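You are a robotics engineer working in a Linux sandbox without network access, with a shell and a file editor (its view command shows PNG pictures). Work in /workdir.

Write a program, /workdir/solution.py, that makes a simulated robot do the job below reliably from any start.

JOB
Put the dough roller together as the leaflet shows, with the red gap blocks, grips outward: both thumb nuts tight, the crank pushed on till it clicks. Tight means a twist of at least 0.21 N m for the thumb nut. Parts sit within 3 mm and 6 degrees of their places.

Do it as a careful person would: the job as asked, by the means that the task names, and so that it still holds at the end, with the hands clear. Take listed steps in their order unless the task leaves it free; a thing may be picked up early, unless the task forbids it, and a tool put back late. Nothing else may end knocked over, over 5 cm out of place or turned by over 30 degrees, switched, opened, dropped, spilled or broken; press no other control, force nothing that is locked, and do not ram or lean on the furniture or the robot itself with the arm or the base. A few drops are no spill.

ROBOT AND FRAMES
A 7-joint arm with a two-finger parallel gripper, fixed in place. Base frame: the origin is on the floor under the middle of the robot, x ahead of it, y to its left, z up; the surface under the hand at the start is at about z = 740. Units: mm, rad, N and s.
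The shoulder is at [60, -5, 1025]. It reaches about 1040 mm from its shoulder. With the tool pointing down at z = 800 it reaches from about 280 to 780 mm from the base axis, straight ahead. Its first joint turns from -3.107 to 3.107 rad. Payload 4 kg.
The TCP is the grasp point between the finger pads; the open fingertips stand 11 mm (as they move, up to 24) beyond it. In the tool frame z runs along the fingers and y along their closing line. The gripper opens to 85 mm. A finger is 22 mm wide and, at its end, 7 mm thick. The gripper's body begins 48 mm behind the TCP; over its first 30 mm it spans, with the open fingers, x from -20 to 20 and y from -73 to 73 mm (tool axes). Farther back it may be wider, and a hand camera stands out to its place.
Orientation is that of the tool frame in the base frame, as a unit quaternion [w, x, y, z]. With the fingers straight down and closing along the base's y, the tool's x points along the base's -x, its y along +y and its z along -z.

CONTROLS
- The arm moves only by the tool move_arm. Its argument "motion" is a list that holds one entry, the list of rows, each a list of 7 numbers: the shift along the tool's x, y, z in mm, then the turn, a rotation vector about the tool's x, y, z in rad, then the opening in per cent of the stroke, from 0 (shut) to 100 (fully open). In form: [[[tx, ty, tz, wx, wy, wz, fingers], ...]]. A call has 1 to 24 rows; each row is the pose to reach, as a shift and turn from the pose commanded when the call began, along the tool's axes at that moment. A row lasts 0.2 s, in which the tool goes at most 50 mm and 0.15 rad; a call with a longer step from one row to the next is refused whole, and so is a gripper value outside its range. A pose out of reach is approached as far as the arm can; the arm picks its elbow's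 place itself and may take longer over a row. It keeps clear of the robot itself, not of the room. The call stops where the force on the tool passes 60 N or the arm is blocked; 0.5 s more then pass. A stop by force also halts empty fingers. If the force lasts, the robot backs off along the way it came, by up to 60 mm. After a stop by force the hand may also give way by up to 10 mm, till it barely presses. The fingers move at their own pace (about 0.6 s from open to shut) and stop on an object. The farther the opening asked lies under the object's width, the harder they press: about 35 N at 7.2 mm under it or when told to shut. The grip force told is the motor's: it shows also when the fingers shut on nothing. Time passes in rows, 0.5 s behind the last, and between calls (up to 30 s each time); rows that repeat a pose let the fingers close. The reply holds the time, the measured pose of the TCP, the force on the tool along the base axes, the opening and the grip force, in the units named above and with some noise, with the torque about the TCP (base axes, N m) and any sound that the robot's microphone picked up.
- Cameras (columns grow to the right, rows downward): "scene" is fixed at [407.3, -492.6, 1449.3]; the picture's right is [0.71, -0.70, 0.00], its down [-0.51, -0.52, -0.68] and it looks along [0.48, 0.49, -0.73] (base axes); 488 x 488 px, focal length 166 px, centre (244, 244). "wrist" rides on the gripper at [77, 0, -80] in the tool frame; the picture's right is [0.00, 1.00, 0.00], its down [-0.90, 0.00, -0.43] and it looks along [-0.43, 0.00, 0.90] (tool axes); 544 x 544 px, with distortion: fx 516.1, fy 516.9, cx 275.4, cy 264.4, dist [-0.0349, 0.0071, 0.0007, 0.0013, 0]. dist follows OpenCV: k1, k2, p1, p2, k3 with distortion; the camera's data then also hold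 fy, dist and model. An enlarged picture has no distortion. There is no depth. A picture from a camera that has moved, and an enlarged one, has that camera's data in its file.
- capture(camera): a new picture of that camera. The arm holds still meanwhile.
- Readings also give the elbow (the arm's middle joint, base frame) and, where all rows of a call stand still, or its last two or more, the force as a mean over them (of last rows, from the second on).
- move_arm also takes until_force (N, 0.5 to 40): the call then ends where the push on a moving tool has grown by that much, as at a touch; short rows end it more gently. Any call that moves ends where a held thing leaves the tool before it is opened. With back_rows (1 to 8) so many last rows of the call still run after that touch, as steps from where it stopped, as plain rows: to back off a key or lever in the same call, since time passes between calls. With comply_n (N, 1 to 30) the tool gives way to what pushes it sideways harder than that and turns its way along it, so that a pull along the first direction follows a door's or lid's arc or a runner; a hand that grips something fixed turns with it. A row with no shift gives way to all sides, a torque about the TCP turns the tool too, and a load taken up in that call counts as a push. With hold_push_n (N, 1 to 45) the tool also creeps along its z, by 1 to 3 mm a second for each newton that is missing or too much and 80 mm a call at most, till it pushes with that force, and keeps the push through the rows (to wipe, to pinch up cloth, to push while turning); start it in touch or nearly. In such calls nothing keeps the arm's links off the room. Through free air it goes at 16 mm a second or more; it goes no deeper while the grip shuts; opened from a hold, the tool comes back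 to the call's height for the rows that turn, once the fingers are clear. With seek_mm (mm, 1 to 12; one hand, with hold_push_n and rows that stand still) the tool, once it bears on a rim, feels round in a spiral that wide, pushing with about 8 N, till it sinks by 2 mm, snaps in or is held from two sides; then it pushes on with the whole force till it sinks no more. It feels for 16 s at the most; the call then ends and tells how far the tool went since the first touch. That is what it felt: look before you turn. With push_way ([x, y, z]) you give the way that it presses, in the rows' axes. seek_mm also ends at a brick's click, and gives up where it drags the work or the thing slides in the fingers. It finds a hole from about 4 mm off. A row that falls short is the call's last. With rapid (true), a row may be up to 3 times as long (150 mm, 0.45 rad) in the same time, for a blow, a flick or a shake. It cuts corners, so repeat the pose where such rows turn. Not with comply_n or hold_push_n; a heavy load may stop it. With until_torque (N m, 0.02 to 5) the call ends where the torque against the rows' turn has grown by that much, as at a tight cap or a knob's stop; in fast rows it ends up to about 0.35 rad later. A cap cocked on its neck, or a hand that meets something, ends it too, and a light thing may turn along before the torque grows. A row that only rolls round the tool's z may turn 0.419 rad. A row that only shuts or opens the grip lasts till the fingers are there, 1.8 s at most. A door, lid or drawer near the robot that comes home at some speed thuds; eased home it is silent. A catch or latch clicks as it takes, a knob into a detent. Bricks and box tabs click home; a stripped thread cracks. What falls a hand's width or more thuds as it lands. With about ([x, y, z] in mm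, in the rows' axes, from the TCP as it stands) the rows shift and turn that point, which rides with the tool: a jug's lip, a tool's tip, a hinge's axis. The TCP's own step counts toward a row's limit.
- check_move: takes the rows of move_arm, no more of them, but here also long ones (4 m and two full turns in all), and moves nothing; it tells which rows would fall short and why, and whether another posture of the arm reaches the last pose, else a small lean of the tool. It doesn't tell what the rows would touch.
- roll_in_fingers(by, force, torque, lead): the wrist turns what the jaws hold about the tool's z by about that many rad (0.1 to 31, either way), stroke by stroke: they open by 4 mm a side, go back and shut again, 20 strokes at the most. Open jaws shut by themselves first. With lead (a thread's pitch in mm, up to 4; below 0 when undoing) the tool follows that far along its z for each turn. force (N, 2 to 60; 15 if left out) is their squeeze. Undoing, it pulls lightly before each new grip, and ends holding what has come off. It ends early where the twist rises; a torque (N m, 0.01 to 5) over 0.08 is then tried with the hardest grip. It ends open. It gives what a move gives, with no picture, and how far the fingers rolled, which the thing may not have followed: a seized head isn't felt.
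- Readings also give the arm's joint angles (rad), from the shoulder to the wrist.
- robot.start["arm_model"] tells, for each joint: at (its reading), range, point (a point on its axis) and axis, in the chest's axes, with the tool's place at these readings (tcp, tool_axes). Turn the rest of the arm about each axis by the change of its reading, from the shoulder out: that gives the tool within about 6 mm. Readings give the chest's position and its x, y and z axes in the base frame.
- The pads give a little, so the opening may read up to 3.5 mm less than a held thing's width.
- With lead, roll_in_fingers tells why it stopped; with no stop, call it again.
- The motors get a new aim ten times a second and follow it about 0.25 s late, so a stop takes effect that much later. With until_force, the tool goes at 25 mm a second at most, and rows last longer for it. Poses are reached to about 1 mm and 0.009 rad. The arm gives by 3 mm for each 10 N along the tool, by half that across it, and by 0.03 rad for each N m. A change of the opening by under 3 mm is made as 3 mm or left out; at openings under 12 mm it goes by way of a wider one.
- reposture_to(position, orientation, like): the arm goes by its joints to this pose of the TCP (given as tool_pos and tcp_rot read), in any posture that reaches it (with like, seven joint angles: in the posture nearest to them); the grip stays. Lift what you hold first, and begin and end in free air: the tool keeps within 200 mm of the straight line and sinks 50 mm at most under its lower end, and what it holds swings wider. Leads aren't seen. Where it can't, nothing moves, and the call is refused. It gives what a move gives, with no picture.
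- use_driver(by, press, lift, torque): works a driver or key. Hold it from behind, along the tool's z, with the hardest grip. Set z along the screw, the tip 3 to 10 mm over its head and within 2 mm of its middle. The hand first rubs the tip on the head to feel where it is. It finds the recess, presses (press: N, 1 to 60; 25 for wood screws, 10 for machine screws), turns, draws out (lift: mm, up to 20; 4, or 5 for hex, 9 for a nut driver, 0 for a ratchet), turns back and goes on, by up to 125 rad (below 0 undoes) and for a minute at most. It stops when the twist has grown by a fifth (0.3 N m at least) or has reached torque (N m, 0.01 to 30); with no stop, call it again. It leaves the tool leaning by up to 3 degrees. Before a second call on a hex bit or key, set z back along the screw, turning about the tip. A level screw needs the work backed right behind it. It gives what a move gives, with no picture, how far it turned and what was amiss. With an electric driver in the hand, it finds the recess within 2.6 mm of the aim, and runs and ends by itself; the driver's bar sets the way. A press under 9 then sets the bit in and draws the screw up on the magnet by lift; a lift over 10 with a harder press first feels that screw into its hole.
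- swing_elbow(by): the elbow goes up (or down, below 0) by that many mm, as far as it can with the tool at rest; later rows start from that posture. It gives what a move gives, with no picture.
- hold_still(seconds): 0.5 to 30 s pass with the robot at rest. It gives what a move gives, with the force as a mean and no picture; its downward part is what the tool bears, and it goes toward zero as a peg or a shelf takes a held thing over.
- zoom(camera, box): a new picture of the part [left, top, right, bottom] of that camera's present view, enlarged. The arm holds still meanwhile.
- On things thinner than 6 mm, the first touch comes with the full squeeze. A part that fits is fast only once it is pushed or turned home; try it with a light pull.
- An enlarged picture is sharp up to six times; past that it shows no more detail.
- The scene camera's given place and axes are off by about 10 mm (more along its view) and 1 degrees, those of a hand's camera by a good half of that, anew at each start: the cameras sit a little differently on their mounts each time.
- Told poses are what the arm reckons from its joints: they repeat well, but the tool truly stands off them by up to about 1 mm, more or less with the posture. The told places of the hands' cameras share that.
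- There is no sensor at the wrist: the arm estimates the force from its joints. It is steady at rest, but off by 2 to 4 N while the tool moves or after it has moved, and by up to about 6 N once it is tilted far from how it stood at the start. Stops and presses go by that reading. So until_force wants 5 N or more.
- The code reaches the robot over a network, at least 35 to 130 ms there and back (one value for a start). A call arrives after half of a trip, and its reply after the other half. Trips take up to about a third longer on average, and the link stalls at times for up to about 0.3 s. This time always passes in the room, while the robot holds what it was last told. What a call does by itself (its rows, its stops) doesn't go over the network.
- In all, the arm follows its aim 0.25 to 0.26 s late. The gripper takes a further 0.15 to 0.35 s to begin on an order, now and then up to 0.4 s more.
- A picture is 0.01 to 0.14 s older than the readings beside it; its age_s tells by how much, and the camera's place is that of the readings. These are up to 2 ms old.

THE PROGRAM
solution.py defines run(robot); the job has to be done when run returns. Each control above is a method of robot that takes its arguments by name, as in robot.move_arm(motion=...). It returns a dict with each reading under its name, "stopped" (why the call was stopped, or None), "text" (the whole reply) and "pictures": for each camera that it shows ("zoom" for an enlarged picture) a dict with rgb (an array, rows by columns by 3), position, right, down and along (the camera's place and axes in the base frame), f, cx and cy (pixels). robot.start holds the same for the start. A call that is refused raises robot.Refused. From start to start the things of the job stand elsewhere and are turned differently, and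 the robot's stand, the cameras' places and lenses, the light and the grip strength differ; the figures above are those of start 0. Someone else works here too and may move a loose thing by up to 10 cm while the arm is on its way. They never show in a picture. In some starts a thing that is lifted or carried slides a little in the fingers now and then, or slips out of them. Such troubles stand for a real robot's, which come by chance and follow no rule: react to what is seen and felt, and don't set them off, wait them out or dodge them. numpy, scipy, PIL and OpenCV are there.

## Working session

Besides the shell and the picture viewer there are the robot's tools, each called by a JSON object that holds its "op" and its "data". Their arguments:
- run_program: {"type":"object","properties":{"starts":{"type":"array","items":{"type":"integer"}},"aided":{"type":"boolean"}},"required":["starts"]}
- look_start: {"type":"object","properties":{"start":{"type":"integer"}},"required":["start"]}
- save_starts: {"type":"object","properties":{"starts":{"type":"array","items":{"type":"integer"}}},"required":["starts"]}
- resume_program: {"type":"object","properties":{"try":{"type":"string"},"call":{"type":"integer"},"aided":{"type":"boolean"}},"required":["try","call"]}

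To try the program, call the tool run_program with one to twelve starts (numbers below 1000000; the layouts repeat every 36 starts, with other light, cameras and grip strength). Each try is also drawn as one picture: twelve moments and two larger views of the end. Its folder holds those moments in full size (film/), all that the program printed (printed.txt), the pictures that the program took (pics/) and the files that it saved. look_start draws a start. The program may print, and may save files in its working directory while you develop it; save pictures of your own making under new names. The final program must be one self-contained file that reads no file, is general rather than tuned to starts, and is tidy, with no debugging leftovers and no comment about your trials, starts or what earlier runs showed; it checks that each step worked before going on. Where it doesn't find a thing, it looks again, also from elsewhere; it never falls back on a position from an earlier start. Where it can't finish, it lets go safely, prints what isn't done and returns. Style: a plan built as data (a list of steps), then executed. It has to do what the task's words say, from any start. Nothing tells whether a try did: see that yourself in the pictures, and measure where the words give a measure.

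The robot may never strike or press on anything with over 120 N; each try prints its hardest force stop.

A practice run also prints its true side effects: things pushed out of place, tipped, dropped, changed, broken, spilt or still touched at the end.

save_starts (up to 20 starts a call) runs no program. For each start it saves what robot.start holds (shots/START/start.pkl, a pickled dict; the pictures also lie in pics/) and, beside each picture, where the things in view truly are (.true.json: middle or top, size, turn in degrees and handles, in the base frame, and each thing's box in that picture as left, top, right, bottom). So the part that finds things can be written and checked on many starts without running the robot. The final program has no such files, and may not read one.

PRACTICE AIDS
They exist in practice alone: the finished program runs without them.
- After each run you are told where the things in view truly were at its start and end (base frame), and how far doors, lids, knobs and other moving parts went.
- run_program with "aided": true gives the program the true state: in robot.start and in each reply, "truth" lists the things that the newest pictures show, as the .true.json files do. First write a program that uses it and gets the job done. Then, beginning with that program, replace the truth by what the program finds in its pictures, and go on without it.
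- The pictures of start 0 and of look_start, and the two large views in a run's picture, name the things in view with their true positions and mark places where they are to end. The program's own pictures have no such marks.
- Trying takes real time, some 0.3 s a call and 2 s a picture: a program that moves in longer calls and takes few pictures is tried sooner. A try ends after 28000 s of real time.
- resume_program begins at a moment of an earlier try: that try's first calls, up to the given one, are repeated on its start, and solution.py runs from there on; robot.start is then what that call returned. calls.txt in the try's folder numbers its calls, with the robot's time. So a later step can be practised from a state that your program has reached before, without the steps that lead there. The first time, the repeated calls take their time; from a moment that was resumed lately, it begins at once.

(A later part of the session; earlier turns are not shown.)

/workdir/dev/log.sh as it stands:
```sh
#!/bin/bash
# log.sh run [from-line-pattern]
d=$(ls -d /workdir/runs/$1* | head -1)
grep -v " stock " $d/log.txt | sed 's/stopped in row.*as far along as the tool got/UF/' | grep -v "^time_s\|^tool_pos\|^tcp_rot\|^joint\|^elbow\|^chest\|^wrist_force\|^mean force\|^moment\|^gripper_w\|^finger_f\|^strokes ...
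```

```bash
cd /workdir; cat src/i_work.py
```

```text
# ---------------------------------------------------------------- handling the parts

NUDGES = [(0, 0), (1.3, 0), (-1.3, 0), (0, 1.4), (0, -1.4), (2.5, 1), (-2.5, -1), (-1, 2.5), (1, -2.5)]
THREAD_PITCH, THREAD_TURN, NUT_TORQUE = 1.25, 36, 0.36


class Carrier(Scout):
    """Picks parts up, keeps track of them in the fingers, and puts them down."""

    def seat_spots(self, step):
        frame = self.bench.frame.pose
        way = frame[:3, :3] @ step.way
        return [Spot(shift(way * early) @ frame @ seat, way, step.mouth - early, early / 2, step.lean, early)
                for seat in step.seats for early in step.early]

    def plan_carry(self, thing, step):
        """A grasp, how to take the part with it, where to bring it, and whether that is its seat."""
        bench, arm = self.bench, self.arm
        self.compose()
        planner = Planner(bench, thing, self.seat_spots(step))
        for _ in range(120):
            carry = planner.first_carry()
            if not carry:
                break
            grasp, (pick, put) = planner.grasps[carry[0][1]], (planner.holds[pair] for pair in carry)
            lifted, poised = (shift(hold.spot.way * hold.spot.mouth) @ hold.tool for hold in (pick, put))
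            there = self.route(pick.back)
            way = None if there is None else sum(there, []) + [pick.tool, lifted]
            if way is None or not arm.reaches(way):
                planner.costs[carry[0]] = np.inf
                continue
            routes = bench.routes(lifted, roll_of(lifted), poised, grasp.width, (thing, inv(grasp.tool)))
            if any(arm.reaches(way + sum(legs, []) + [put.tool]) for legs in itertools.islice(routes, 3)):
                note("plan", thing.name, "site", carry[1][0], "width", grasp.width, "cost", float(grasp.cost), pick.cost, put.cost, "lean", lean_of(pick.tool), lean_of(put.tool), "roll", roll_of(pick.tool), roll_of(put.tool), "early", put.spot.early, "open", pick.opening, put.opening, "tries", _, len(planner.holds), "chain", len(planner.cheapest_chain()) // 2)  # dev
                return grasp, pick, put, carry[1][0] == 1
            planner.costs[carry[1]] = np.inf
        raise Trouble(f"no way was found to carry the {thing.name}")

    def sight(self, thing):
        """Looks at a part from just before it; gives the motion from where it was thought to be to where it is seen."""
        view, others = self.look(thing.middle, thing.shape.radius + 20), self.bench.others(thing)
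        T = fit([view], thing.shape, thing.pose, others, (3, 2, 1.2, 0.8, 0.6), near(thing.pose, 1, 1.5))
        score = merit([view], thing.kind, T, others)
        note("before grasp", score, offset(thing.pose, T))  # dev
        show([view], [(thing.shape, T)], others)  # dev
        if score < 0.25 and view.shows(thing.shape, thing.pose, others):
            raise Trouble(f"the {thing.name} is no longer where it was")
        return T @ inv(thing.pose) if score >= 0.25 else np.eye(4)

    def take_hold(self, thing, grasp, hold):
        arm = self.arm
        thing.pose, self.origin = hold.spot.part, hold.spot
        if not self.travel(hold.back):
            raise Trouble(f"the hand can't get to the {thing.name}")
        change = self.sight(thing)
        thing.pose, tool, back = change @ thing.pose, change @ hold.tool, change @ hold.back
        arm.asked = hold.opening
        arm.go(back)
        arm.grip(hold.opening)
        if arm.follow([tool], 8, until_force=9) and gap(arm.tool, tool)[0] > 2:
            self.bench.missed.append(tool)
            arm.go(back)
            raise Trouble(f"the hand met something on its way to the {thing.name}")
        arm.grip(0)
        note("gripped", arm.opening, arm.reply["finger_force"], arm.force, offset(np.eye(4), inv(arm.tool) @ tool))  # dev
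        along_pads = (inv(arm.tool) @ tool)[:3, 3] * (1, 0, 1)
        self.load, self.width = (thing, shift(along_pads) @ inv(grasp.tool)), grasp.width
        if not self.holding() or arm.opening > grasp.width + 1.5:
            self.bench.missed.append(tool)
            self.let_go(hold)
            raise Trouble(f"the fingers missed the {thing.name}")

    def holding(self):
        return self.load is not None and self.arm.opening > max(self.width - 8, self.width / 2)

    def lift(self, spot):
        arm = self.arm
        if arm.follow([shift(spot.way * spot.mouth) @ arm.aim], 12, until_force=22) or not self.holding():
            raise Trouble(f"the {self.load[0].name} didn't come along")
        self.load[0].fast, self.load[0].turned = False, 0
        note("lifted", arm.opening, arm.force)  # dev

    def measure_load(self, view):
        """Finds how the part sits in the fingers now, also if it has slid in them."""
        (thing, held), tool = self.load, self.arm.tool
        shape, others = thing.shape, self.bench.others(thing)
        if not self.holding():
            raise Trouble(f"the {thing.name} has slipped out")

        def rated(T):
            colour = colour_overlap(view, thing.kind, T, zone) if shape is RED else 0.8
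            slide = np.linalg.norm(apply(T, shape.corners) - apply(tool @ held, shape.corners), axis=1).max()
            return agreement([view], shape, T, others, 0, 1) + (colour - 0.8) / 2 - 0.04 * np.log1p((slide / 2) ** 2), T

        zone = ~view.covered(self.bench.lookalikes(thing))
        kept, *slid = (fit([view], shape, T, others, (3, 2, 1.2, 0.8), near(T, (2.5, 2, 2.5), (3, 130 / shape.radius, 3), tool))
                       for T in [tool @ held, *search_in_hand(view, thing.kind, held)])
        score, T = best_of(map(rated, [kept, *(T for T in slid if clearance(fingers(view.opening + 4), tool, shape, T) > -1)]))
        note("in hand", rated(kept)[0], offset(held, inv(tool) @ kept), "or", score, *(["SLID", offset(held, inv(tool) @ T)] if T is not None and gap(T, kept)[0] + gap(T, kept)[1] > 2 else []))  # dev
        if score > 0.35:
            self.load, thing.pose = (thing, inv(tool) @ T), T

    def hold_for(self, spots):
        """The best way to bring the part, as it sits in the fingers, to any of the spots, or None."""
        thing, held = self.load
        return best_hold(self.bench, thing, twinned(thing, spots), Grasp(inv(held), self.width, 0))

    def poise(self, hold, step=None):
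        """Brings the held part just before its spot, set right by pictures; gives the hold as it stands then."""
        bench, thing = self.bench, self.load[0]
        for _ in range(3):
            spot, before = hold.spot, bench.frame.pose
            if not self.travel(shift(spot.way * spot.mouth) @ hold.tool):
                break
            view = self.look()
            self.measure_load(view)
            if step is not None and self.measure_frame([view]):
                change = bench.frame.pose @ inv(before)
                spot = spot._replace(part=change @ spot.part, way=change[:3, :3] @ spot.way)
            show([view], [(thing.shape, thing.pose), (FRAME, bench.frame.pose)], bench.others(bench.frame))  # dev
            tool = spot.part @ inv(self.load[1])
            if max(gap(tool, hold.tool)) < 4:
                return hold._replace(spot=spot)
            hold = self.hold_for([spot] if step is None else self.seat_spots(step))
            note("new hold", None if hold is None else hold.cost)  # dev
            if hold is None:
                break
        raise Trouble(f"the {thing.name} can't be brought to its place")

    def short_of(self, spot):
        """How far (mm) the held part still is from the spot, along its way."""
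        return ((self.arm.tool @ self.load[1])[:3, 3] - spot.part[:3, 3]) @ spot.way

    def feed_in(self, spot, force, beyond):
        """Moves the held part along its way till it bears on something; gives how far it is from the spot."""
        self.arm.follow([shift(-spot.way * beyond) @ spot.part @ inv(self.load[1])], 5, until_force=force)
        note("fed in", self.short_of(spot), self.arm.force, self.arm.reply["stopped"])  # dev
        if not self.holding():
            raise Trouble(f"the {self.load[0].name} has slipped out")
        return self.short_of(spot)

    def let_go(self, hold):
        arm, (thing, held) = self.arm, self.load
        thing.pose, self.load = arm.tool @ held, None
        arm.grip(hold.opening)
        arm.follow(map(within_reach, between(arm.aim, shift(hold.back[:3, 3] - hold.tool[:3, 3]) @ arm.aim, 15, 5)), 15)
        self.open_wide()

    def open_wide(self):
        if self.arm.asked < STROKE and self.bench.hand_room(self.arm.tool, STROKE) > 4:
            self.arm.grip(STROKE)

    def put_down(self, hold):
        hold = self.poise(hold)
        self.feed_in(hold.spot, 7, 12)
        self.let_go(hold)

    def free_hand(self):
        """After trouble: puts a held part down in a free place, and opens the fingers clear of things."""
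        arm, bench = self.arm, self.bench
        if self.holding():
            thing = self.load[0]
            try:
                hold = self.hold_for(parking_spots(bench, thing)) or self.hold_for([self.origin])
                if hold is not None:
                    self.put_down(hold)
            except Trouble:
                pass
        if self.holding():
            arm.follow([shift(0, 0, TABLE - lowest(thing.shape, arm.tool @ self.load[1])) @ arm.aim], 8, until_force=7)
            self.let_go(Hold(0, None, arm.aim, arm.opening + 10, arm.aim @ shift(0, 0, -50)))
        elif self.load is not None:
            thing, held = self.load
            thing.pose, self.load = arm.tool @ held, None
            thing.pose = shift(0, 0, TABLE + 10 - lowest(thing.shape, thing.pose)) @ thing.pose
            arm.grip(self.width + 8)
            arm.follow([within_reach(shift(0, 0, 40) @ arm.aim)], 15, until_force=15)
        self.open_wide()


class Fitter(Carrier):
    """Builds the parts in. Each of the skills `lower`, `screw_on` and `push_on` begins with the part before its seat."""

    def enter(self, hold, step, force):
        """Feeds the held part in till its guides have it, feeling round if it bears on a rim; gives the spot so found."""
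        arm, frame = self.arm, self.bench.frame.pose[:3, :3]
        across = frame @ (np.c_[X, Y] if step.way[2] else np.c_[Z, Y])
        for nudge in NUDGES:
            spot = hold.spot._replace(part=shift(across @ nudge) @ hold.spot.part)
            if self.short_of(spot) + spot.early > step.guided:
                arm.go(shift(spot.way * spot.mouth) @ spot.part @ inv(self.load[1]), mm=10)
            short = self.feed_in(spot, force, 0 if spot.early else 2.5)
            if short + spot.early < step.guided:
                return spot
            arm.go(shift(spot.way * (spot.mouth - short)) @ arm.aim, mm=10)
            self.measure_load(self.look())
        raise Trouble(f"the {self.load[0].name} doesn't go in")

    def is_caught(self):
        """Whether guides keep the held part from following the hand to and fro along the frame."""
        arm, along, moves = self.arm, self.bench.frame.pose[:3, 0], []
        aim, start = arm.aim, arm.tool
        for mm in (5, -5, 0):
            arm.follow([shift(mm * along) @ aim] * 2, 2)
            moves.append(abs(offset(start, arm.tool)[:3] @ along))
        note("caught?", np.array(moves))  # dev
        return max(moves) < 3.2

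    def lower(self, hold, step):
        spot = self.enter(hold, step, 9)
        if self.short_of(spot) > 3:
            self.feed_in(spot, 12, 0)
        if step.feel and not self.is_caught():
            self.arm.go(shift(spot.way * spot.mouth) @ self.arm.aim, mm=10)
            raise Trouble(f"the {step.part} has missed its guides")
        self.let_go(hold)

    def straighten(self):
        """Sets the hand as upright over the nut on its stud as the arm reaches: a leaning one makes the nut bind."""
        arm, (nut, held) = self.arm, self.load
        lay, pivot = arm.aim @ held, shift(apply(arm.aim @ held, (0, 0, 10)))
        upright = pivot @ swing(arm.aim[:3, 2], -Z) @ inv(pivot) @ arm.aim
        tools = [tool for tool in between(arm.aim, upright, 5, 0.3) if reachable(tool, 3)]
        if tools and gap(arm.aim, tools[-1])[1] > 1.2:
            arm.grip(self.width + 8)
            arm.go(tools[-1])
            self.load = nut, inv(arm.aim) @ lay

    def screw_on(self, hold, step):
        arm, nut = self.arm, self.load[0]
        spot = self.enter(hold, step, 7)
        if not nut.turned and self.short_of(spot) < 0:
            self.lift(spot)
            raise Trouble(f"the {step.part} meets no thread")
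        self.straighten()
        for _ in range(6):
            reply = arm.take(self.robot.roll_in_fingers(by=31, force=20, torque=NUT_TORQUE, lead=THREAD_PITCH))
            note("rolled", self.short_of(hold.spot), lean_of(arm.tool), reply["text"])  # dev
            nut.turned += reply["fingers rolled"]
            nut.fast = "torque asked" in (reply["stopped"] or "") and nut.turned > THREAD_TURN
            if nut.fast or nut.turned > THREAD_TURN + 12:
                break
        self.let_go(hold)

    def push_on(self, hold, step):
        arm, crank = self.arm, self.load[0]
        arm.heard.clear()
        spot = self.enter(hold, step, 10)
        for force, beyond in ((20, 3), (30, 6), (30, 9)):
            if not arm.heard:
                self.feed_in(spot, force, beyond)
        note("pushed", arm.heard)  # dev
        crank.fast = any("snap" in sound or "click" in sound for sound in arm.heard)
        arm.follow([shift(spot.way * max(self.short_of(spot), 0)) @ spot.part @ inv(self.load[1])], 3)
        self.let_go(hold)

    def misfit(self, thing, step):
        """How far (mm) the part is from its seat: along the way in, and else (with 2 degrees of lean for a mm)."""
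        T = inv(self.bench.frame.pose) @ thing.pose
        misfits = []
        for seat in step.seats:
            off = T[:3, 3] - seat[:3, 3]
            lean = min(angle(T[:3, :3] @ step.axis, (seat @ twin)[:3, :3] @ step.axis) for twin in HANDLING[thing.name].twins)
            misfits.append((max(np.linalg.norm(np.cross(off, step.way)), lean / 2), off @ step.way))
        across, along = min(misfits)
        return along, across

    def in_place(self, thing, step):
        along, across = self.misfit(thing, step)
        return abs(along) < 2.6 and across < (4.5 if thing.fast else 2.8)

    def look_at_seat(self, thing, step):
        """Measures the part if it sits in its seat or on the way into it, twice if in doubt; tells whether it does."""
        bench, views = self.bench, []
        for _ in range(2):
            views += self.views_of(thing, 2, 300, 140, [view.eye for view in views])
            if not self.measure_frame(views):
                self.follow_frame()
            frame, others = bench.frame.pose, bench.others(thing)
            guesses = [frame @ shift(step.way * out) @ seat for seat in step.seats for out in range(0, step.mouth, 6)]
            poses = [fit(views, thing.shape, T, others, (4, 2, 1.2, 0.8), near(T, 5, 8)) for T in guesses]
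            score, T = best_of((merit(views, thing.kind, T, others), T) for T in poses)
            if score > 0.33:
                thing.pose = T
            note("at seat?", thing.name, score, *map(float, self.misfit(thing, step)))  # dev
            show(views, [(thing.shape, thing.pose), (FRAME, frame)], bench.others(bench.frame))  # dev
            if score < 0.2 or score > 0.33 and self.in_place(thing, step):
                break
        return score > 0.33

    def advance(self, thing, step):
        """Takes the part to its seat and fits it, or to a place from where it can be taken better."""
        along, across = self.misfit(thing, step)
        if along < step.guided and across < 4.5 and step.finish is not Fitter.lower:
            spot = Spot(thing.pose, self.bench.frame.pose[:3, :3] @ step.way, 0, 0, step.lean)
            grasp, hold = best_grasp(self.bench, thing, spot)
            self.take_hold(thing, grasp, hold)
            seat = spot._replace(part=shift(-spot.way * along) @ thing.pose, mouth=step.mouth)
            return step.finish(self, hold._replace(spot=seat), step)
        grasp, pick, put, to_seat = self.plan_carry(thing, step)
        self.take_hold(thing, grasp, pick)
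        self.lift(pick.spot)
        if to_seat:
            step.finish(self, self.poise(put, step), step)
        else:
            self.bench.missed.append(put.tool)
            self.put_down(put)

    def build_in(self, step):
        """Does one step of the plan, and sees that the part sits."""
        bench = self.bench
        loose = [thing for thing in bench.named(step.part) if thing.seat is None]
        if not loose:
            loose = [Thing(KINDS[step.part], shift(0, 0, 200) @ bench.frame.pose)]
            self.find_again(loose[0])
            bench.things += loose
        thing = min(loose, key=lambda thing: np.linalg.norm(thing.middle - bench.frame.middle))
        self.arm.bumps.clear()
        bench.missed.clear()
        for _ in range(12):
            complaint = f"the {step.part} doesn't sit"
            try:
                along, across = self.misfit(thing, step)
                if not (across < 25 and along < step.mouth + 25 and self.look_at_seat(thing, step)):
                    self.inspect(thing)
                if self.in_place(thing, step) and (thing.fast or step.finish is Fitter.lower):
                    thing.seat = inv(bench.frame.pose) @ thing.pose
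                    return
                self.advance(thing, step)
            except Trouble as trouble:
                note("TROUBLE", trouble, self.arm.tool)  # dev
                complaint = str(trouble)
                self.free_hand()
        raise Trouble(complaint)

    def nudge_crank(self, crank, degrees):
        """Pushes the crank's handle round with the shut fingertips: by that much, or as far as they get."""
        arm = self.arm
        arm.grip(0)
        for stroke in (np.clip(degrees, -most, most) for most in (100, 45, 20)):
            for path in itertools.islice(pushes(self.bench, crank, stroke), 4):
                if self.travel(path[0]) and arm.reaches(path[1:]):
                    change = self.sight(crank)
                    note("nudge", float(stroke), lean_of(path[0]), roll_of(path[0]))  # dev
                    arm.follow([change @ tool for tool in path[1:-1]], 4, 4, until_force=14)
                    note("nudged", arm.force, arm.reply["stopped"])  # dev
                    arm.follow([arm.aim @ inv(path[-2]) @ path[-1]], 15, until_force=14)
                    crank.pose = crank.pose @ turn(X, stroke)
                    return self.open_wide()
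        raise Trouble("the hand can't get at the crank")

    def hang_crank(self, step):
        """Brings the crank's handle straight down, as the leaflet shows it."""
        crank, complaint = self.bench.named(step.part)[0], "the crank's handle doesn't come down"
        crank.seat = None
        for _ in range(9):
            _, y, z = (inv(self.bench.frame.pose) @ crank.pose)[:3, 1]
            off = np.degrees(np.arctan2(y, -z))
            note("crank off", float(off))  # dev
            if abs(off) < 3.5:
                return
            try:
                self.nudge_crank(crank, np.sign(off) - off)
            except Trouble as trouble:
                note("TROUBLE", trouble, self.arm.tool)  # dev
                complaint = str(trouble)
                self.free_hand()
            if not (self.look_at_seat(crank, step) and self.in_place(crank, step)):
                raise Trouble("the crank no longer sits")
        raise Trouble(complaint)
```

```bash
cd /workdir; cat src/j_plan.py; W=170 dev/log.sh 038_start238 | sed -n '/STEP thumb nut tight on its stud, other/,$p' | head -70
```

```text
# ---------------------------------------------------------------- the plan

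# seats: the part's right poses in the frame's axes; axis: its own axis whose lean tells whether it sits square;
# it goes in against `way` by the skill `finish`, from `mouth` mm out, and its guides have it from `guided` mm on;
# early: how far before the seat it may be let go to slide home; lean: the most that the tool may lean;
# feel: whether the hand feels that the guides have it before it lets go; do: what carries the step out and checks it
Step = namedtuple("Step", "title part seats axis finish mouth guided way early lean feel do",
                  defaults=(Z, (0,), 80, False, Fitter.build_in))
ENDS = ((1, "crank side"), (-1, "other side"))
CRANK_SEATS = [shift(107.7, SLOT_Y, STEEL_Z) @ twin for twin in spun(X, 15)]
PLAN = [
    Step("steel roller into the slots", "steel roller", [shift(0, SLOT_Y, STEEL_Z)], X, Fitter.lower, 74, 30),
    *(Step(f"red gap block into its slot, grip outward, {end}", "red block",
           [shift(side * 81.6, SLOT_Y, BLOCK_Z) @ turn(Z, 90 - 90 * side)], unit([1, 0, 1]), Fitter.lower, 61, 44,
           early=(0, 10, 20, 30, 40), lean=52) for side, end in ENDS),
    Step("wooden roller into the slots", "wooden roller", [shift(0, SLOT_Y, WOOD_Z)], X, Fitter.lower, 34, 12),
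    Step("bridge onto the studs", "bridge", [shift(0, SLOT_Y, CHEEK_TOP)], Z, Fitter.lower, 29, 11),
    *(Step(f"thumb nut tight on its stud, {end}", "thumb nut", [shift(side * CHEEK_X, SLOT_Y - side * STUD_Y, 130)], Z,
           Fitter.screw_on, 21, 11, lean=7) for side, end in ENDS),
    Step("feed table into its sockets", "feed table", [shift(0, SOCKET_Y, 14)], Z, Fitter.lower, 23, 5, feel=True),
    Step("crank pushed on till it clicks", "crank", CRANK_SEATS, X, Fitter.push_on, 23, 11, way=X),
    Step("crank's handle straight down", "crank", CRANK_SEATS, X, None, 1, 0, way=X, do=Fitter.hang_crank),
]


def run(robot):
    worker, left = Fitter(robot), list(PLAN)
    try:
        if not restore(worker, left):  # dev
            worker.take_stock()
        while left:
            keep(worker, left)  # dev
            left[0].do(worker, left[0])
            left.pop(0)
    except (Trouble, robot.Refused) as trouble:
        print(f"Stopped: {trouble}. Not done: {'; '.join(step.title for step in left)}.")
 474   763s c102 STEP thumb nut tight on its stud, other side 
 481   769s c104 inspect thumb nut 0.82 <757.6 114.3 750.3 yaw158 tilt0>
 484   769s c104 plan thumb nut site 1 width 29.50 cost 32.00 4.68 5.03 lean 3.90 4.04 roll -31.77 -6.43 early 0 open 47.50 47.50 tries 0 6 chain 1
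 487   772s c105 before grasp 0.81 [-0.2 -0.1 0.1 | 0.0 -0.1 -0.0]
 491   779s c105 gripped 29.60 36.40 [0.1 -0.7 -0.1] [-0.2 0.8 -0.0 | -0.4 -0.0 0.1]
 492   780s c105 TROUBLE the thumb nut didn't come along <756.6 115.1 798.9 yaw-21 tilt176>
 503   792s c106 inspect thumb nut 0.87 <756.2 106.0 746.2 yaw-1 tilt40>
 506   792s c107 plan thumb nut site 2 width 29.50 cost 11.00 6.04 3.48 lean 20.71 20.00 roll 99.42 -46.68 early 2 open 47.50 47.50 tries 0 21 chain 2
 510   799s c107 before grasp 0.80 [0.4 -0.5 0.1 | 0.2 0.1 0.1]
 514   806s c107 gripped 30.00 37.10 [-0.5 -1.9 0.7] [-0.7 0.9 0.5 | 0.1 -0.2 0.2]
 515   807s c107 lifted 30.00 [-0.5 -2.3 -2.8]
 524   817s c107 in hand 0.88 [0.0 -0.1 0.1 | -0.1 0.0 0.0] or 0.88
 525   819s c107 fed in -1.43 [0.0 -1.7 0.9] UF
 535   829s c108 inspect thumb nut 0.88 <485.8 305.7 740.3 yaw16 tilt1>
 538   829s c109 plan thumb nut site 1 width 29.50 cost 32.00 4.76 5.03 lean 3.20 4.04 roll 0.15 -6.43 early 0 open 47.50 47.50 tries 0 6 chain 1
 542   833s c109 before grasp 0.82 [-0.1 -0.1 0.1 | 0.0 -0.0 0.0]
 546   840s c109 gripped 29.60 36.40 [-2.3 -0.1 -0.8] [-0.4 -0.2 0.5 | -0.2 -0.1 0.3]
 547   842s c109 lifted 29.60 [-1.5 -0.8 -2.1]
 555   851s c110 in hand 0.87 [-0.5 -0.2 -0.6 | -0.1 0.1 -0.0] or 0.87
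 555   851s c110 frame 0.69 [-1.0 0.2 -0.0 | -0.0 -0.0 0.1]
 557   854s c110 fed in 7.82 [0.0 -1.9 0.6] UF
 560   918s c110 rolled 5.14 1.23 time_s: 918.5
fingers rolled: 15.184
 561   990s c110 rolled 5.32 1.86 time_s: 990.0
fingers rolled: 14.469
 562  1052s c110 rolled 3.33 1.84 time_s: 1052.0
fingers rolled: 1.588
 563  1083s c110 rolled 2.82 2.42 time_s: 1083.1
fingers rolled: 1.204
stopped: the arm has no room for the strokes
 564  1113s c110 rolled 5.07 3.74 time_s: 1112.8
fingers rolled: 2.391
stopped: the arm has no room for the strokes
 565  1129s c110 rolled 4.92 5.37 time_s: 1128.6
fingers rolled: 0.244
stopped: the arm has no room for the strokes
 582  1147s c111 inspect thumb nut 0.85 <780.6 -122.8 871.3 yaw-59 tilt0>
 585  1147s c111 plan thumb nut site 1 width 29.50 cost 48.00 5.57 4.36 lean 6.20 6.04 roll -9.92 -6.42 early 0 open 47.50 47.50 tries 0 2 chain 1
 589  1152s c111 before grasp 0.77 [-0.1 -0.1 0.0 | 0.0 -0.0 0.0]
 593  1158s c111 gripped 29.60 36.90 [0.1 -2.4 1.1] [0.1 -0.5 0.0 | -0.1 0.1 -0.1]
 594  1160s c111 TROUBLE the thumb nut didn't come along <778.6 -122.8 899.3 yaw-19 tilt175>
 610  1176s c112 inspect thumb nut 0.87 <780.7 -122.9 871.1 yaw144 tilt1>
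 613  1176s c113 plan thumb nut site 1 width 29.50 cost 48.00 5.19 4.36 lean 6.67 6.04 roll -7.23 -6.42 early 0 open 47.50 47.50 tries 0 2 chain 1
 617  1180s c113 before grasp 0.62 [-0.2 -0.1 0.1 | 0.1 -0.1 0.0]
 621  1187s c113 gripped 29.60 36.30 [-0.7 -3.0 -0.2] [0.4 -0.7 0.4 | -0.2 0.1 -0.1]
 622  1188s c113 TROUBLE the thumb nut didn't come along <778.2 -122.8 899.3 yaw-16 tilt174>
 638  1205s c114 inspect thumb nut 0.86 <780.5 -122.9 871.3 yaw-171 tilt0>
 641  1205s c114 plan thumb nut site 1 width 29.50 cost 48.00 5.57 4.36 lean 6.24 6.04 roll -1.43 -6.42 early 0 open 47.50 47.50 tries 0 2 chain 1
 645  1209s c114 before grasp 0.71 [-0.2 -0.3 0.1 | 0.1 -0.1 0.0]
 649  1215s c114 gripped 30.00 36.90 [-0.4 -2.0 -0.7] [0.3 -0.4 -0.3 | -0.1 0.3 0.2]
 650  1217s c114 TROUBLE the thumb nut didn't come along <778.4 -123.1 898.9 yaw-11 tilt175>
 666  1233s c116 inspect thumb nut 0.86 <780.6 -123.0 871.8 yaw-102 tilt1>
 669  1233s c116 plan thumb nut site 1 width 29.50 cost 48.00 5.39 4.36 lean 6.45 6.04 roll -13.25 -6.42 early 0 open 47.50 47.50 tries 0 2 chain 1
 673  1238s c116 before grasp 0.82 [-0.2 -0.3 0.0 | 0.1 -0.1 0.0]
 677  1244s c116 gripped 29.20 37.10 [-0.4 -3.0 -0.5] [0.1 -0.6 0.2 | -0.1 -0.0 -0.0]
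 678  1246s c116 TROUBLE the thumb nut didn't come along <778.5 -123.1 899.9 yaw-22 tilt174>
 693  1261s c118 inspect thumb nut 0.85 <725.2 -179.9 871.8 yaw15 tilt0>
 696  1261s c118 plan thumb nut site 1 width 29.50 cost 32.00 3.04 4.88 lean 4.10 4.04 roll 51.01 -6.32 early 0 open 47.50 47.50 tries 0 6 chain 1
 699  1263s c118 before grasp 0.81 [0.1 -0.2 0.0 | 0.1 0.1 0.0]
 703  1270s c118 gripped 29.60 37.30 [0.9 -4.0 -0.5] [0.1 0.3 -0.1 | -0.2 0.0 -0.2]
 704  1271s c118 TROUBLE the thumb nut didn't come along <724.3 -180.6 899.8 yaw34 tilt176>
 719  1286s c119 inspect thumb nut 0.85 <725.2 -180.1 871.3 yaw1 tilt1>
 722  1286s c120 plan thumb nut site 1 width 29.50 cost 32.00 3.05 4.88 lean 4.30 4.04 roll 58.16 -6.32 early 0 open 47.50 47.50 tries 0 6 chain 1
 727  1293s c120 before grasp 0.82 [0.1 -0.2 0.0 | 0.1 0.0 0.0]
 731  1299s c120 gripped 29.60 37.10 [1.0 -1.5 0.2] [-0.4 0.1 0.7 | 0.1 -0.1 -0.0]
 732  1301s c120 TROUBLE the thumb nut didn't come along <724.5 -180.6 900.1 yaw41 tilt176>
 747  1316s c121 inspect thumb nut 0.71 <726.1 -202.7 871.5 yaw130 tilt2>
 750  1316s c122 plan thumb nut site 1 width 29.50 cost 32.00 3.17 4.88 lean 2.73 4.04 roll 6.35 -6.32 early 0 open 47.50 47.50 tries 0 4 chain 1
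 753  1319s c122 before grasp 0.62 [-0.2 -0.1 0.1 | 0.0 -0.1 -0.0]
 757  1326s c122 gripped 30.00 36.20 [-2.6 -0.8 -0.1] [0.2 -0.3 0.1 | 0.0 -0.1 0.0]
```

```bash
cd /workdir; cat src/e_arm.py src/g_grasps.py
```

```text
# ---------------------------------------------------------------- the arm

SHOULDER, UPPER_ARM, FOREARM, HAND_LENGTH = np.array([60, 0, 1025]), 421, 314.3, 309.5
ARM_LENGTH, WRIST_BEND = 731, 114


class Trouble(Exception):
    """A step could not be done this time."""


def wrist_centre(tool):
    return tool[..., :3, 3] - HAND_LENGTH * tool[..., :3, 2] - SHOULDER


def reach_left(tool):
    """How much farther (mm) the arm could stretch or fold with the tool at this pose."""
    stretch = np.linalg.norm(wrist_centre(tool), axis=-1)
    return np.minimum(ARM_LENGTH - stretch, stretch - 290)


def forearm(tool):
    """The elbow, taken to stand straight up, and the wrist."""
    centre = wrist_centre(tool)
    stretch, out = np.linalg.norm(centre, axis=-1, keepdims=True), unit(centre)
    along = np.clip((stretch ** 2 + UPPER_ARM ** 2 - FOREARM ** 2) / (2 * stretch), -UPPER_ARM, UPPER_ARM)
    return SHOULDER + along * out + np.sqrt(UPPER_ARM ** 2 - along ** 2) * unit(Z - out[..., 2:] * out), SHOULDER + centre


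def reachable(tool, spare=0):
    elbow, wrist = forearm(tool)
    return (reach_left(tool) > spare) & (angle(wrist - elbow, tool[..., :3, 2]) < WRIST_BEND)


def inward_bend(tool):
    """How far (as a sine) the wrist bends the same way as the elbow; around 0 it is apt to flip."""
    elbow, wrist = forearm(tool)
    return (np.cross(unit(np.cross(Z, wrist - SHOULDER)), unit(wrist - elbow)) * tool[..., :3, 2]).sum(-1)


def lean_of(tool):
    return angle(tool[..., :3, 2], -Z)


def roll_of(tool):
    """About the last joint's angle (degrees) with the elbow up: 0 has the camera on the far side."""
    x, z = tool[..., :3, 0], tool[..., :3, 2]
    upright = x + (z - Z) * x[..., 2:] / np.maximum(1 - z[..., 2:], 1e-6)
    return (heading(upright) - heading(wrist_centre(tool)) + 180) % 360 - 180


def tool_at(at, pointing, roll):
    tool = shift(at) @ swing(-Z, pointing)
    way = heading(np.asarray(at) - HAND_LENGTH * unit(pointing) - SHOULDER)
    return tool @ turn(Z, way + roll + 180) @ DOWN


def within_reach(tool, spare=2):
    """The pose drawn toward the shoulder, level, till the arm reaches it."""
    centre = wrist_centre(tool)
    excess = np.linalg.norm(centre[:2]) - np.sqrt(max((ARM_LENGTH - spare) ** 2 - centre[2] ** 2, 0))
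    return shift(-max(excess, 0) * unit(centre * (1, 1, 0))) @ tool


def between(A, B, mm, degrees):
    """Poses from A (left out) to B in even steps of at most that size."""
    distance, turned = gap(A, B)
    count = max(1, int(np.ceil(max(distance / mm, turned / degrees))))
    return [nudged(A, offset(A, B) * k / count) for k in range(1, count + 1)]


def dense(path, mm, degrees):
    return [T for A, B in zip(path, path[1:]) for T in between(A, B, mm, degrees)]


def batches(poses, most):
    return np.array_split(poses, -(-len(poses) // most))


def sweep(start, start_roll, goal):
    """Poses some 25 mm or 10 degrees apart from start to goal, on which the last joint keeps off its ends."""
    roll = roll_of(goal)
    if abs(roll) > 165 and roll * start_roll < 0:
        roll -= 360 * np.sign(roll)
    a, b = start[:3, 3], goal[:3, 3]
    count = int(max(abs(roll - start_roll) / 10, np.linalg.norm((b - a)[:2]) / 25, angle(start[:3, 2], goal[:3, 2]) / 10)) + 1
    return [tool_at(a + s * (b - a), (1 - s) * start[:3, 2] + s * goal[:3, 2], start_roll + s * (roll - start_roll))
            for s in np.linspace(0, 1, count + 1)]


def thinned(path, mm=1.5, degrees=1.5):
    """The path without the poses that lie on the line between those that are kept."""
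    A, B = path[0], path[-1]
    whole, scale = offset(A, B), np.repeat([1 / mm, np.degrees(1) / degrees], 3)
    steps = np.array([offset(A, T) for T in path]) * scale
    shares = np.clip(steps @ (whole * scale) / max((whole * scale) @ (whole * scale), 1e-9), 0, 1)
    misses = np.linalg.norm(steps - np.outer(shares, whole * scale), axis=1)
    k = int(misses.argmax()) if misses.max() > 1 else len(path) // 2
    if len(path) < 3 or misses.max() <= 1 and gap(A, B)[1] < 90:
        return [A, B]
    return thinned(path[:k + 1], mm, degrees)[:-1] + thinned(path[k:], mm, degrees)


class Arm:
    """The robot's controls in terms of tool poses in the base frame. `aim` is the pose that rows count from."""

    def __init__(self, robot):
        self.robot, self.asked, self.heard, self.bumps = robot, STROKE, [], []
        self.take(robot.start)

    def take(self, reply, aim=None):
        w, x, y, z = reply["tcp_rot"]
        self.tool = pose(Rotation.from_quat([x, y, z, w]).as_matrix(), reply["tool_pos"])
        self.opening, self.force = reply["gripper_width"], np.array(reply["wrist_force"])
        self.joints = np.degrees(reply["joint angles"])
        cut_short = reply["stopped"] or "commanded pose" in reply["text"] or "out of reach" in reply["text"]
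        self.aim = self.tool if aim is None or cut_short else aim
        self.heard += [line for line in reply["text"].splitlines() if line.startswith("heard")]
        self.reply = reply
        return reply

    @property
    def roll(self):
        roll = roll_of(self.tool)
        return roll - 360 * np.sign(roll) * (roll * self.joints[6] < -110 ** 2)

    @property
    def twist(self):
        """How far (degrees) the upper arm or the forearm is turned about itself."""
        return np.abs(self.joints[[2, 4]]).max()

    def rows(self, poses):
        rows, last = [], np.zeros(3)
        for T in poses:
            step = inv(self.aim) @ T
            short = rotvec(step)
            last = min(short, short - 2 * np.pi * unit(short), key=lambda w: np.linalg.norm(w - last))
            rows.append([*map(float, step[:3, 3]), *map(float, last), 100 * self.asked / STROKE])
        return [rows]

    def reaches(self, poses):
        paths = (thinned([self.aim, *poses], size, size)[1:] for size in (1.5, 4, 8, 16, 32, 64))
        try:
            reply = self.robot.check_move(motion=self.rows(next(path for path in paths if len(path) <= 24)))
        except self.robot.Refused:
            return False
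        return "fall short" not in reply["text"]

    def follow(self, poses, mm=45, degrees=8, **options):
        """Moves through the poses; tells whether the arm was stopped on the way."""
        for part in batches(dense([self.aim, *poses], mm, degrees), 20):
            steps = dense([self.aim, part[0]], 48, 8.4) + list(part[1:])
            if self.take(self.robot.move_arm(motion=self.rows(steps), **options), part[-1])["stopped"]:
                return True
            if gap(self.tool, part[-1])[0] > 12:
                return True
        return False

    def go(self, *poses, mm=45):
        """Moves through free air. After a bump it notes the place and goes back a little the way it came."""
        path = [self.aim, *dense([self.aim, *poses], 15, 3)]
        if self.follow(poses, mm):
            why = (self.reply["stopped"] or "the arm fell short").split(";")[0].split(": ")[-1]
            if "held thing" not in why:
                self.bumps.append(self.tool)
                at = int(np.argmin([sum(gap(T, self.tool)) for T in path]))
                self.follow(path[max(at - 5, 0):max(at, 1)][::-1], 15)
            raise Trouble(why)
        self.aim = self.tool

    def raise_elbow(self):
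        if abs(self.joints[2]) > 18:
            self.take(self.robot.swing_elbow(by=300))

    def reposture(self, tool, joints):
        """Goes by the joints to a pose, in the posture nearest to those angles, if the arm can."""
        x, y, z, w = map(float, Rotation.from_matrix(tool[:3, :3]).as_quat())
        try:
            self.take(self.robot.reposture_to(position=tool[:3, 3].tolist(), orientation=[w, x, y, z], like=joints))
        except self.robot.Refused:
            pass

    def grip(self, opening):
        self.asked = float(np.clip(opening, 0, STROKE))
        self.take(self.robot.move_arm(motion=self.rows([self.aim] * 2)), self.aim)


# ---------------------------------------------------------------- grasps, and choosing among them

# tool: the tool's pose in the part's axes
Grasp = namedtuple("Grasp", "tool width cost")
# part: a pose of the part; it comes and goes along `way` for `mouth` mm; lean: the most that the tool may lean there;
# early: how far the part has still to slide by itself from there; floor: a level that the hand has to stay over
Spot = namedtuple("Spot", "part way mouth cost lean early floor", defaults=(Z, 20, 0, 80, 0, TABLE))
# opening: that of the open fingers; back: where the open hand comes from or goes to
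Hold = namedtuple("Hold", "cost spot tool opening back")


def pinch(point, closing, pointing, width, depth, cost=0):
    """The two grasps (camera on either side) whose fingertips stand `depth` mm beyond the point."""
    at = np.asarray(point, float) + (depth - fingertip(width)) * pointing
    return [Grasp(pose(np.c_[np.cross(y, pointing), y, pointing], at), width, cost) for y in (closing, -closing)]


def downward(axis, degrees):
    return -turn(axis, degrees)[:3, 2]


def all_round(point, closing, width, step, depths, cost, asides=(0,)):
    """Grasps on one closing line from all its sides, with the pads `asides` mm off it."""
    grasps = []
    for degrees, depth, aside in itertools.product(range(0, 360, step), depths, asides):
        pointing = turn(closing, degrees)[:3, :3] @ np.roll(closing, 1)
        grasps += pinch(point + aside * np.cross(closing, pointing), closing, pointing, width, depth, cost - depth + abs(aside))
    return grasps


def face_grasps(closing, low, high, cost):
    """Grasps on two opposite faces of a box; the less of them the pads cover, the more they cost."""
    size, middle = np.subtract(high, low), np.add(high, low) / 2
    face = np.array(list(itertools.product(*(np.arange(0.5, s) - s / 2 for s in np.where(closing, 1, size)))))
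    grasps = []
    for grasp in all_round(middle, closing, size @ closing, 15, (-2.5, 2, 6), 0, (-10, -5, 0, 5, 10)):
        x, _, z = apply(inv(grasp.tool), middle + face).T
        covered = ((np.abs(x) < 10.5) & (z < fingertip(grasp.width) - 0.5)).sum()
        if covered > 28:
            grasps.append(grasp._replace(cost=cost + 1500 / covered))
    return grasps


def roller_grasps():
    return [g for x, pitch, depth in itertools.product((0.5, -12, 13, -24, 25), range(-32, 33, 8), (10, 4))
            for g in pinch((x, 0, 0), Y, downward(Y, pitch), 36, depth, abs(x) + 4 * (10 - depth))]


def block_grasps():
    grasps = []
    for pitch, out in itertools.product(range(-20, 71, 10), (0, 3.5)):
        sin, cos = np.sin(np.radians(pitch)), np.cos(np.radians(pitch))
        z = 12 + 7 * abs(sin)
        x = 5.5 + out + (11 * cos if pitch >= 0 else (11 - (27.9 - z) * sin) / cos)
        grasps += pinch((x, 0, z), Y, downward(Y, pitch), 14, 0, 1.5 * out)
    tab = (3.4, -7, 11), (16, 7, 27.9)
    faces = [(X, (-16, -7, 11), (16, 7, 22.1), -3), (Y, *tab, 8), (Z, *tab, 14), (Y, (0, -9.9, 0.3), (3.4, 9.9, 27.9), 10),
             (Z, (-13.2, -6, 0), (3.4, 6, 27.9), 8)]
    return grasps + [g for face in faces for g in face_grasps(*face)]


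def bar_grasps(point, width, depth, rolls, pitches):
    """Grasps across a round bar that runs along x."""
    return [g for pitch, roll in itertools.product(pitches, rolls)
            for g in pinch(point, turn(X, roll)[:3, 1], turn(X, roll)[:3, :3] @ downward(Y, pitch), width, depth)]


def bridge_grasps():
    grasps = [g._replace(cost=x) for x in (0, 28)
              for g in bar_grasps((x, 0, 7), 13.8, 6, range(-180, 180, 15), range(-30, 31, 10))]
    return grasps + all_round((CHEEK_X, 0, 4), Y, 64, 15, (3,), 70)


def crank_grasps():
    grasps = [g._replace(cost=cost) for point, cost in (((15, 37, 0), 0), ((31, 37, 0), 16), ((-16, 0, 0), 90))
              for g in bar_grasps(point, 21.4, 7, range(-180, 180, 15), range(-30, 41, 10))]
    return grasps + all_round((19.3, 37, 0), X, 51.4, 15, (5,), 90) + all_round((-11, 0, 0), X, 22, 15, (5,), 90)


def nut_grasps():
    upright = [g for pitch in (0, 2, 4, 6) for g in pinch((0, 0, 11), Y, downward(Y, pitch), 29.5, 6.5, 8 * pitch)]
    on_faces = [g for depth in (-2, 3, 8) for g in pinch((0, 0, 7.5), Z, X, 15, depth, 30 - depth)]
    on_rim = [all_round((0, 0, 10), Y, 29.5, 10, (depth,), cost, (-6, 0, 6))[::2] for depth, cost in ((3, 14), (-1.5, 50))]
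    return upright + on_faces + sum(on_rim, [])


def feed_grasps():
    grasps = all_round((0, 0, 60.6), Y, 53.8, 15, (6,), 60) + all_round((0, 0, 60.6), Z, 4.8, 30, (-12,), 50)
    grasps += [g for z in (42, 28, 14) for g in all_round((SOCKET_X, 0, z), X, 8, 15, (6,), 82 - z)]
    for roll, y in itertools.product(range(-90, 91, 10), (-16, -8, 0, 8, 16)):
        sin, cos = abs(np.sin(np.radians(roll))), np.cos(np.radians(roll))
        if y * roll <= 0:
            grasps += pinch((55.5, y, 64.8 + max(8 * sin, 11 * sin - 3 * cos)), X, downward(X, roll), 4.6, 0,
                            0.1 * abs(y + 16 * np.sin(np.radians(roll))))
    return grasps


# twins: turns that leave the part as it is; parks: its directions that point up where it is put down for a new grasp
Handling = namedtuple("Handling", "grasps twins parks")
HANDLING = {
    "steel roller": Handling(roller_grasps, spun(X, 10), [Z]),
    "wooden roller": Handling(roller_grasps, [a @ b for a in spun(Z, 180) for b in spun(X, 10)], [Z]),
    "red block": Handling(block_grasps, [np.eye(4)], [Z, Y, -Y, X, -X, -Z]),
    "bridge": Handling(bridge_grasps, spun(Z, 180), tipped([29, 90, 180])),
    "thumb nut": Handling(nut_grasps, spun(Z, 20), [Z, X, -Z]),
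    "feed table": Handling(feed_grasps, spun(Z, 180), tipped([68.5, 90, 180])),
    "crank": Handling(crank_grasps, [np.eye(4)], [Z, -Z])}


@lru_cache(None)
def grasps_of(name):
    """The part's grasps in which only the pads touch it."""
    shape = KINDS[name].shape
    return [g for g in HANDLING[name].grasps() if clearance(fingers(g.width + 2), g.tool, shape, np.eye(4)) > 0.3
            and clearance(WRIST, g.tool, shape, np.eye(4)) > 3]


def strain(spot, tool):
    """A cost for poses of the tool at a spot that are hard on the arm; endless for those out of reach."""
    lean, roll = lean_of(tool), np.abs(roll_of(tool))
    able = (lean < spot.lean) & (roll < 166) & reachable(tool) & reachable(shift(spot.way * spot.mouth) @ tool)
    strains = [lean / 20, (roll - 60) / 50, (30 - reach_left(tool)) / 12, (0.35 - inward_bend(tool)) / 0.1]
    return np.where(able, spot.cost + (np.maximum(strains, 0) ** 2).sum(0), np.inf)


def best_hold(bench, thing, spots, grasp):
    """The best way to have the part in this grasp at any of the spots, or None."""
    options = []
    for spot in spots:
        tool = spot.part @ grasp.tool
        if lean_of(tool) < spot.lean:
            missed = sum(max(gap(tool, T)) < 12 for T in bench.missed)
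            options.append((float(strain(spot, tool)) + 50 * missed, spot, tool))
    best, lay = Hold(np.inf, None, None, None, None), thing.pose
    for cost, spot, tool in sorted(options, key=lambda option: option[0]):
        if cost + 2 < best.cost:
            hold = free_hold(bench, thing, spot, tool, grasp.width)
            if hold is not None and cost + hold.cost < best.cost:
                best = hold._replace(cost=cost + hold.cost)
    thing.pose = lay
    return best if best.spot else None


def free_hold(bench, thing, spot, tool, width):
    """How the hand can come to and go from the part at this spot; the cost tells how tight that is."""
    least = 8
    for out in np.linspace(0, spot.mouth, int(spot.mouth / 20) + 2):
        thing.pose = shift(spot.way * out) @ spot.part
        least = min(least, bench.hand_room(shift(spot.way * out) @ tool, width, [thing], least))
        if least < 1.2:
            return None
    thing.pose, holds = spot.part, []
    for spread, away in itertools.product((18, 9), (-tool[:3, 2], Z)):
        room, back = least, shift(55 * away) @ tool
        for T in [tool] + between(tool, back, 19, 10):
            room = min(room, bench.hand_room(T, width + spread, [thing], room)) if room >= 1.2 else room
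        if room >= 1.2 and reachable(back):
            holds.append(Hold(16 / room + (18 - spread) / 3, spot, tool, width + spread, back))
            if room == least:
                break
    return min(holds, key=lambda hold: hold.cost, default=None)


def best_grasp(bench, thing, spot):
    """The best grasp on the part at this spot, and its hold."""
    spots = twinned(thing, [spot])
    options = [(grasp, hold) for grasp in grasps_of(thing.name) if (hold := best_hold(bench, thing, spots, grasp))]
    if not options:
        raise Trouble(f"the hand can't get at the {thing.name}")
    return min(options, key=lambda option: option[0].cost / 2 + option[1].cost)


def pushes(bench, crank, degrees):
    """Clear paths of the tool, the handiest first, on which the shut fingertips push the crank's handle so far round."""
    def clear(tool, T):
        crank.pose = T
        room, crank.pose = bench.hand_room(tool, 0), lay
        return room > 3

    lay, side, tips, options = crank.pose, np.sign(degrees), pad_shape(0).corners, []
    arc = [lay @ turn(X, part) for part in np.linspace(-20 * side, degrees, 9)]
    for x, push in itertools.product((24, 38), (side * Z, unit([0, 0.7, side]))):
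        touched, forward = [apply(T, (x, 37, 0) - 10.7 * push) for T in arc], arc[-1][:3, :3] @ push
        ahead = [lay, lay, *(T @ shift(10 * push) for T in arc[1:-1]), arc[-1] @ shift(4 * push), arc[-1]]
        for lean, way, roll in itertools.product(range(8, 70, 12), range(0, 360, 20), range(-150, 151, 30)):
            tool = tool_at(touched[-1], turn(Z, way)[:3, :3] @ downward(Y, lean), roll)
            if tool[:3, 2] @ forward > 0:
                tip = max(apply(tool, tips), key=forward.dot)
                path = [shift(point - tip) @ tool for point in touched]
                path = [path[0] @ shift(0, 0, -25), *path, shift(-10 * forward) @ path[-1] @ shift(0, 0, -25)]
                options.append((strain(Spot(lay), np.array(path)).max() + x / 8 + 6 * push[1], path, ahead))
    for cost, path, ahead in sorted(options, key=lambda option: option[0]):
        if np.isfinite(cost) and all(map(clear, path[::-1], ahead[::-1])):
            yield path


def ways_out(bench, thing):
    """Spots for the part as it lies: straight up if it comes free that way, else to the sides where it does."""
    def room(move):
        return bench.room(thing.shape, shift(move) @ thing.pose, [thing])

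    def spot(way):
        for out in range(5, 170, 5):
            if room(way * out) < least:
                return []
            if out >= 20 and all(room(way * out + up * Z) > 7 for up in range(0, 150, 15)):
                return [Spot(thing.pose, way, out, out / 20)]
        return []

    least = min(room(0 * Z), 0) - 1.5
    sides = [turn(Z, yaw)[:3, :3] @ unit([1, 0, rise]) for yaw in range(0, 360, 30) for rise in (2, 0.7, 0.15)]
    return spot(Z) or sorted(sum(map(spot, sides), []), key=lambda s: s.mouth)[:6] or [Spot(thing.pose, Z, 80)]


def parking_spots(bench, thing):
    """Spots in free, handy places of the table where the part could be put down."""
    shape, handling = thing.shape, HANDLING[thing.name]
    cells = GRID[::3, ::3][cv2.erode(bench.top.astype(np.uint8), np.ones((15, 15), np.uint8))[::3, ::3] > 0]
    places = []
    for level in (TABLE, BOARD):
        points = cells + (level + 14) * Z
        free = np.minimum(np.abs(points[:, 1:2] - bench.ends).min(1) - 50, 130)
        edge = np.full(len(points), -1e3)
        for other in bench.things:
            local = apply(inv(other.pose), points)
            if other.name == "board":
                edge = np.maximum(edge, (BOARD_SHAPE.high - np.abs(local))[:, :2].min(1))
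            elif other is not thing:
                free = np.minimum(free, other.shape.distance(local))
        edge *= 1 if level == BOARD else -1
        out = np.linalg.norm((points - SHOULDER)[:, :2], axis=1)
        score = free - 0.3 * np.abs(out - 520) - 0.08 * np.linalg.norm(points - thing.middle, axis=1)
        fits = (free > shape.radius + 12) & (edge > shape.radius + 6)
        places += [(s, p, level) for s, p in zip(score[fits], points[fits])]
    chosen = []
    for _, point, level in sorted(places, key=lambda place: -place[0]):
        if len(chosen) < 3 and all(np.linalg.norm(point - other) > 110 for other, _ in chosen):
            chosen.append((point, level))
    return [Spot(resting(shape, up, level + 2, yaw, point), early=2, floor=level) for point, level in chosen
            for up in handling.parks for yaw in range(0, 360, 360 if shape is NUT and up[2] else 40)]


def twinned(thing, spots):
    return [spot._replace(part=spot.part @ twin) for spot in spots for twin in HANDLING[thing.name].twins]


class Planner:
    """Finds the cheapest chain of carries that takes a part to its seat, by way of the table if need be.

    `costs` has a row for each site (where the part lies, its seat, places to park it) and a column for each grasp.
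    An entry is a hopeful guess till a chain needs it; then its hold is worked out and kept in `holds`."""

    def __init__(self, bench, thing, seats):
        self.bench, self.thing, self.grasps, self.holds = bench, thing, grasps_of(thing.name), {}
        sites = [ways_out(bench, thing), seats, *([spot] for spot in parking_spots(bench, thing))]
        self.sites = [twinned(thing, spots) for spots in sites]
        tools = np.array([g.tool for g in self.grasps])
        hands = np.array([apply(g.tool, np.vstack([fingers(g.width).corners, WRIST.corners])) for g in self.grasps])

        def guess(spot):
            room = np.minimum((hands @ spot.part[2, :3]).min(1) + spot.part[2, 3] - spot.floor, 8)
            return np.where(room < 1.2, np.inf, strain(spot, spot.part @ tools) + 16 / np.maximum(room, 1))

        self.costs = np.array([np.min([guess(spot) for spot in spots], 0) for spots in self.sites])
        self.costs += [g.cost / 2 for g in self.grasps]

    def cheapest_chain(self):
        """Pairs of site and grasp, two for each carry."""
        left = np.where(np.arange(len(self.sites)) == 1, 0, np.inf)
        for _ in range(4):
            onward = (self.costs[1:] + left[1:, None]).min(0)
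            left = np.minimum(left, (self.costs + onward).min(1) + 30)
        chain, site = [], 0
        while site != 1 and np.isfinite(left[site]):
            number = int((self.costs[site] + onward).argmin())
            chain += [(site, number), (1 + int((self.costs[1:, number] + left[1:]).argmin()), number)]
            site = chain[-1][0]
        return chain

    def first_carry(self):
        """The first two pairs of the cheapest chain that can be done; none if there is no such chain."""
        while True:
            chain = self.cheapest_chain()
            unknown = next((pair for pair in chain if pair not in self.holds), None)
            if unknown is None:
                return chain[:2]
            grasp = self.grasps[unknown[1]]
            hold = self.holds[unknown] = best_hold(self.bench, self.thing, self.sites[unknown[0]], grasp)
            self.costs[unknown] = np.inf if hold is None else hold.cost + grasp.cost / 2
```

```bash
cd /workdir; ls shots | tr '\n' ' '; echo; ls shots/$(ls shots | head -1) shots/$(ls shots | head -1)/pics; for d in runs/0[123]*_start*; do if grep -q "no room" $d/log.txt 2>/dev/null; then echo $d $(grep -c "no room" $d/log.txt); fi; done
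```

```text
0 1 10 11 12 13 14 15 16 17 18 19 2 20 21 22 23 24 25 26 27 28 29 3 30 31 32 33 34 35 4 5 6 7 8 9 
shots/0:
pics
start.pkl

shots/0/pics:
000_scene.json
000_scene.png
000_scene.true.json
000_wrist.json
000_wrist.png
000_wrist.true.json
runs/038_start231 1
runs/038_start238 3
```

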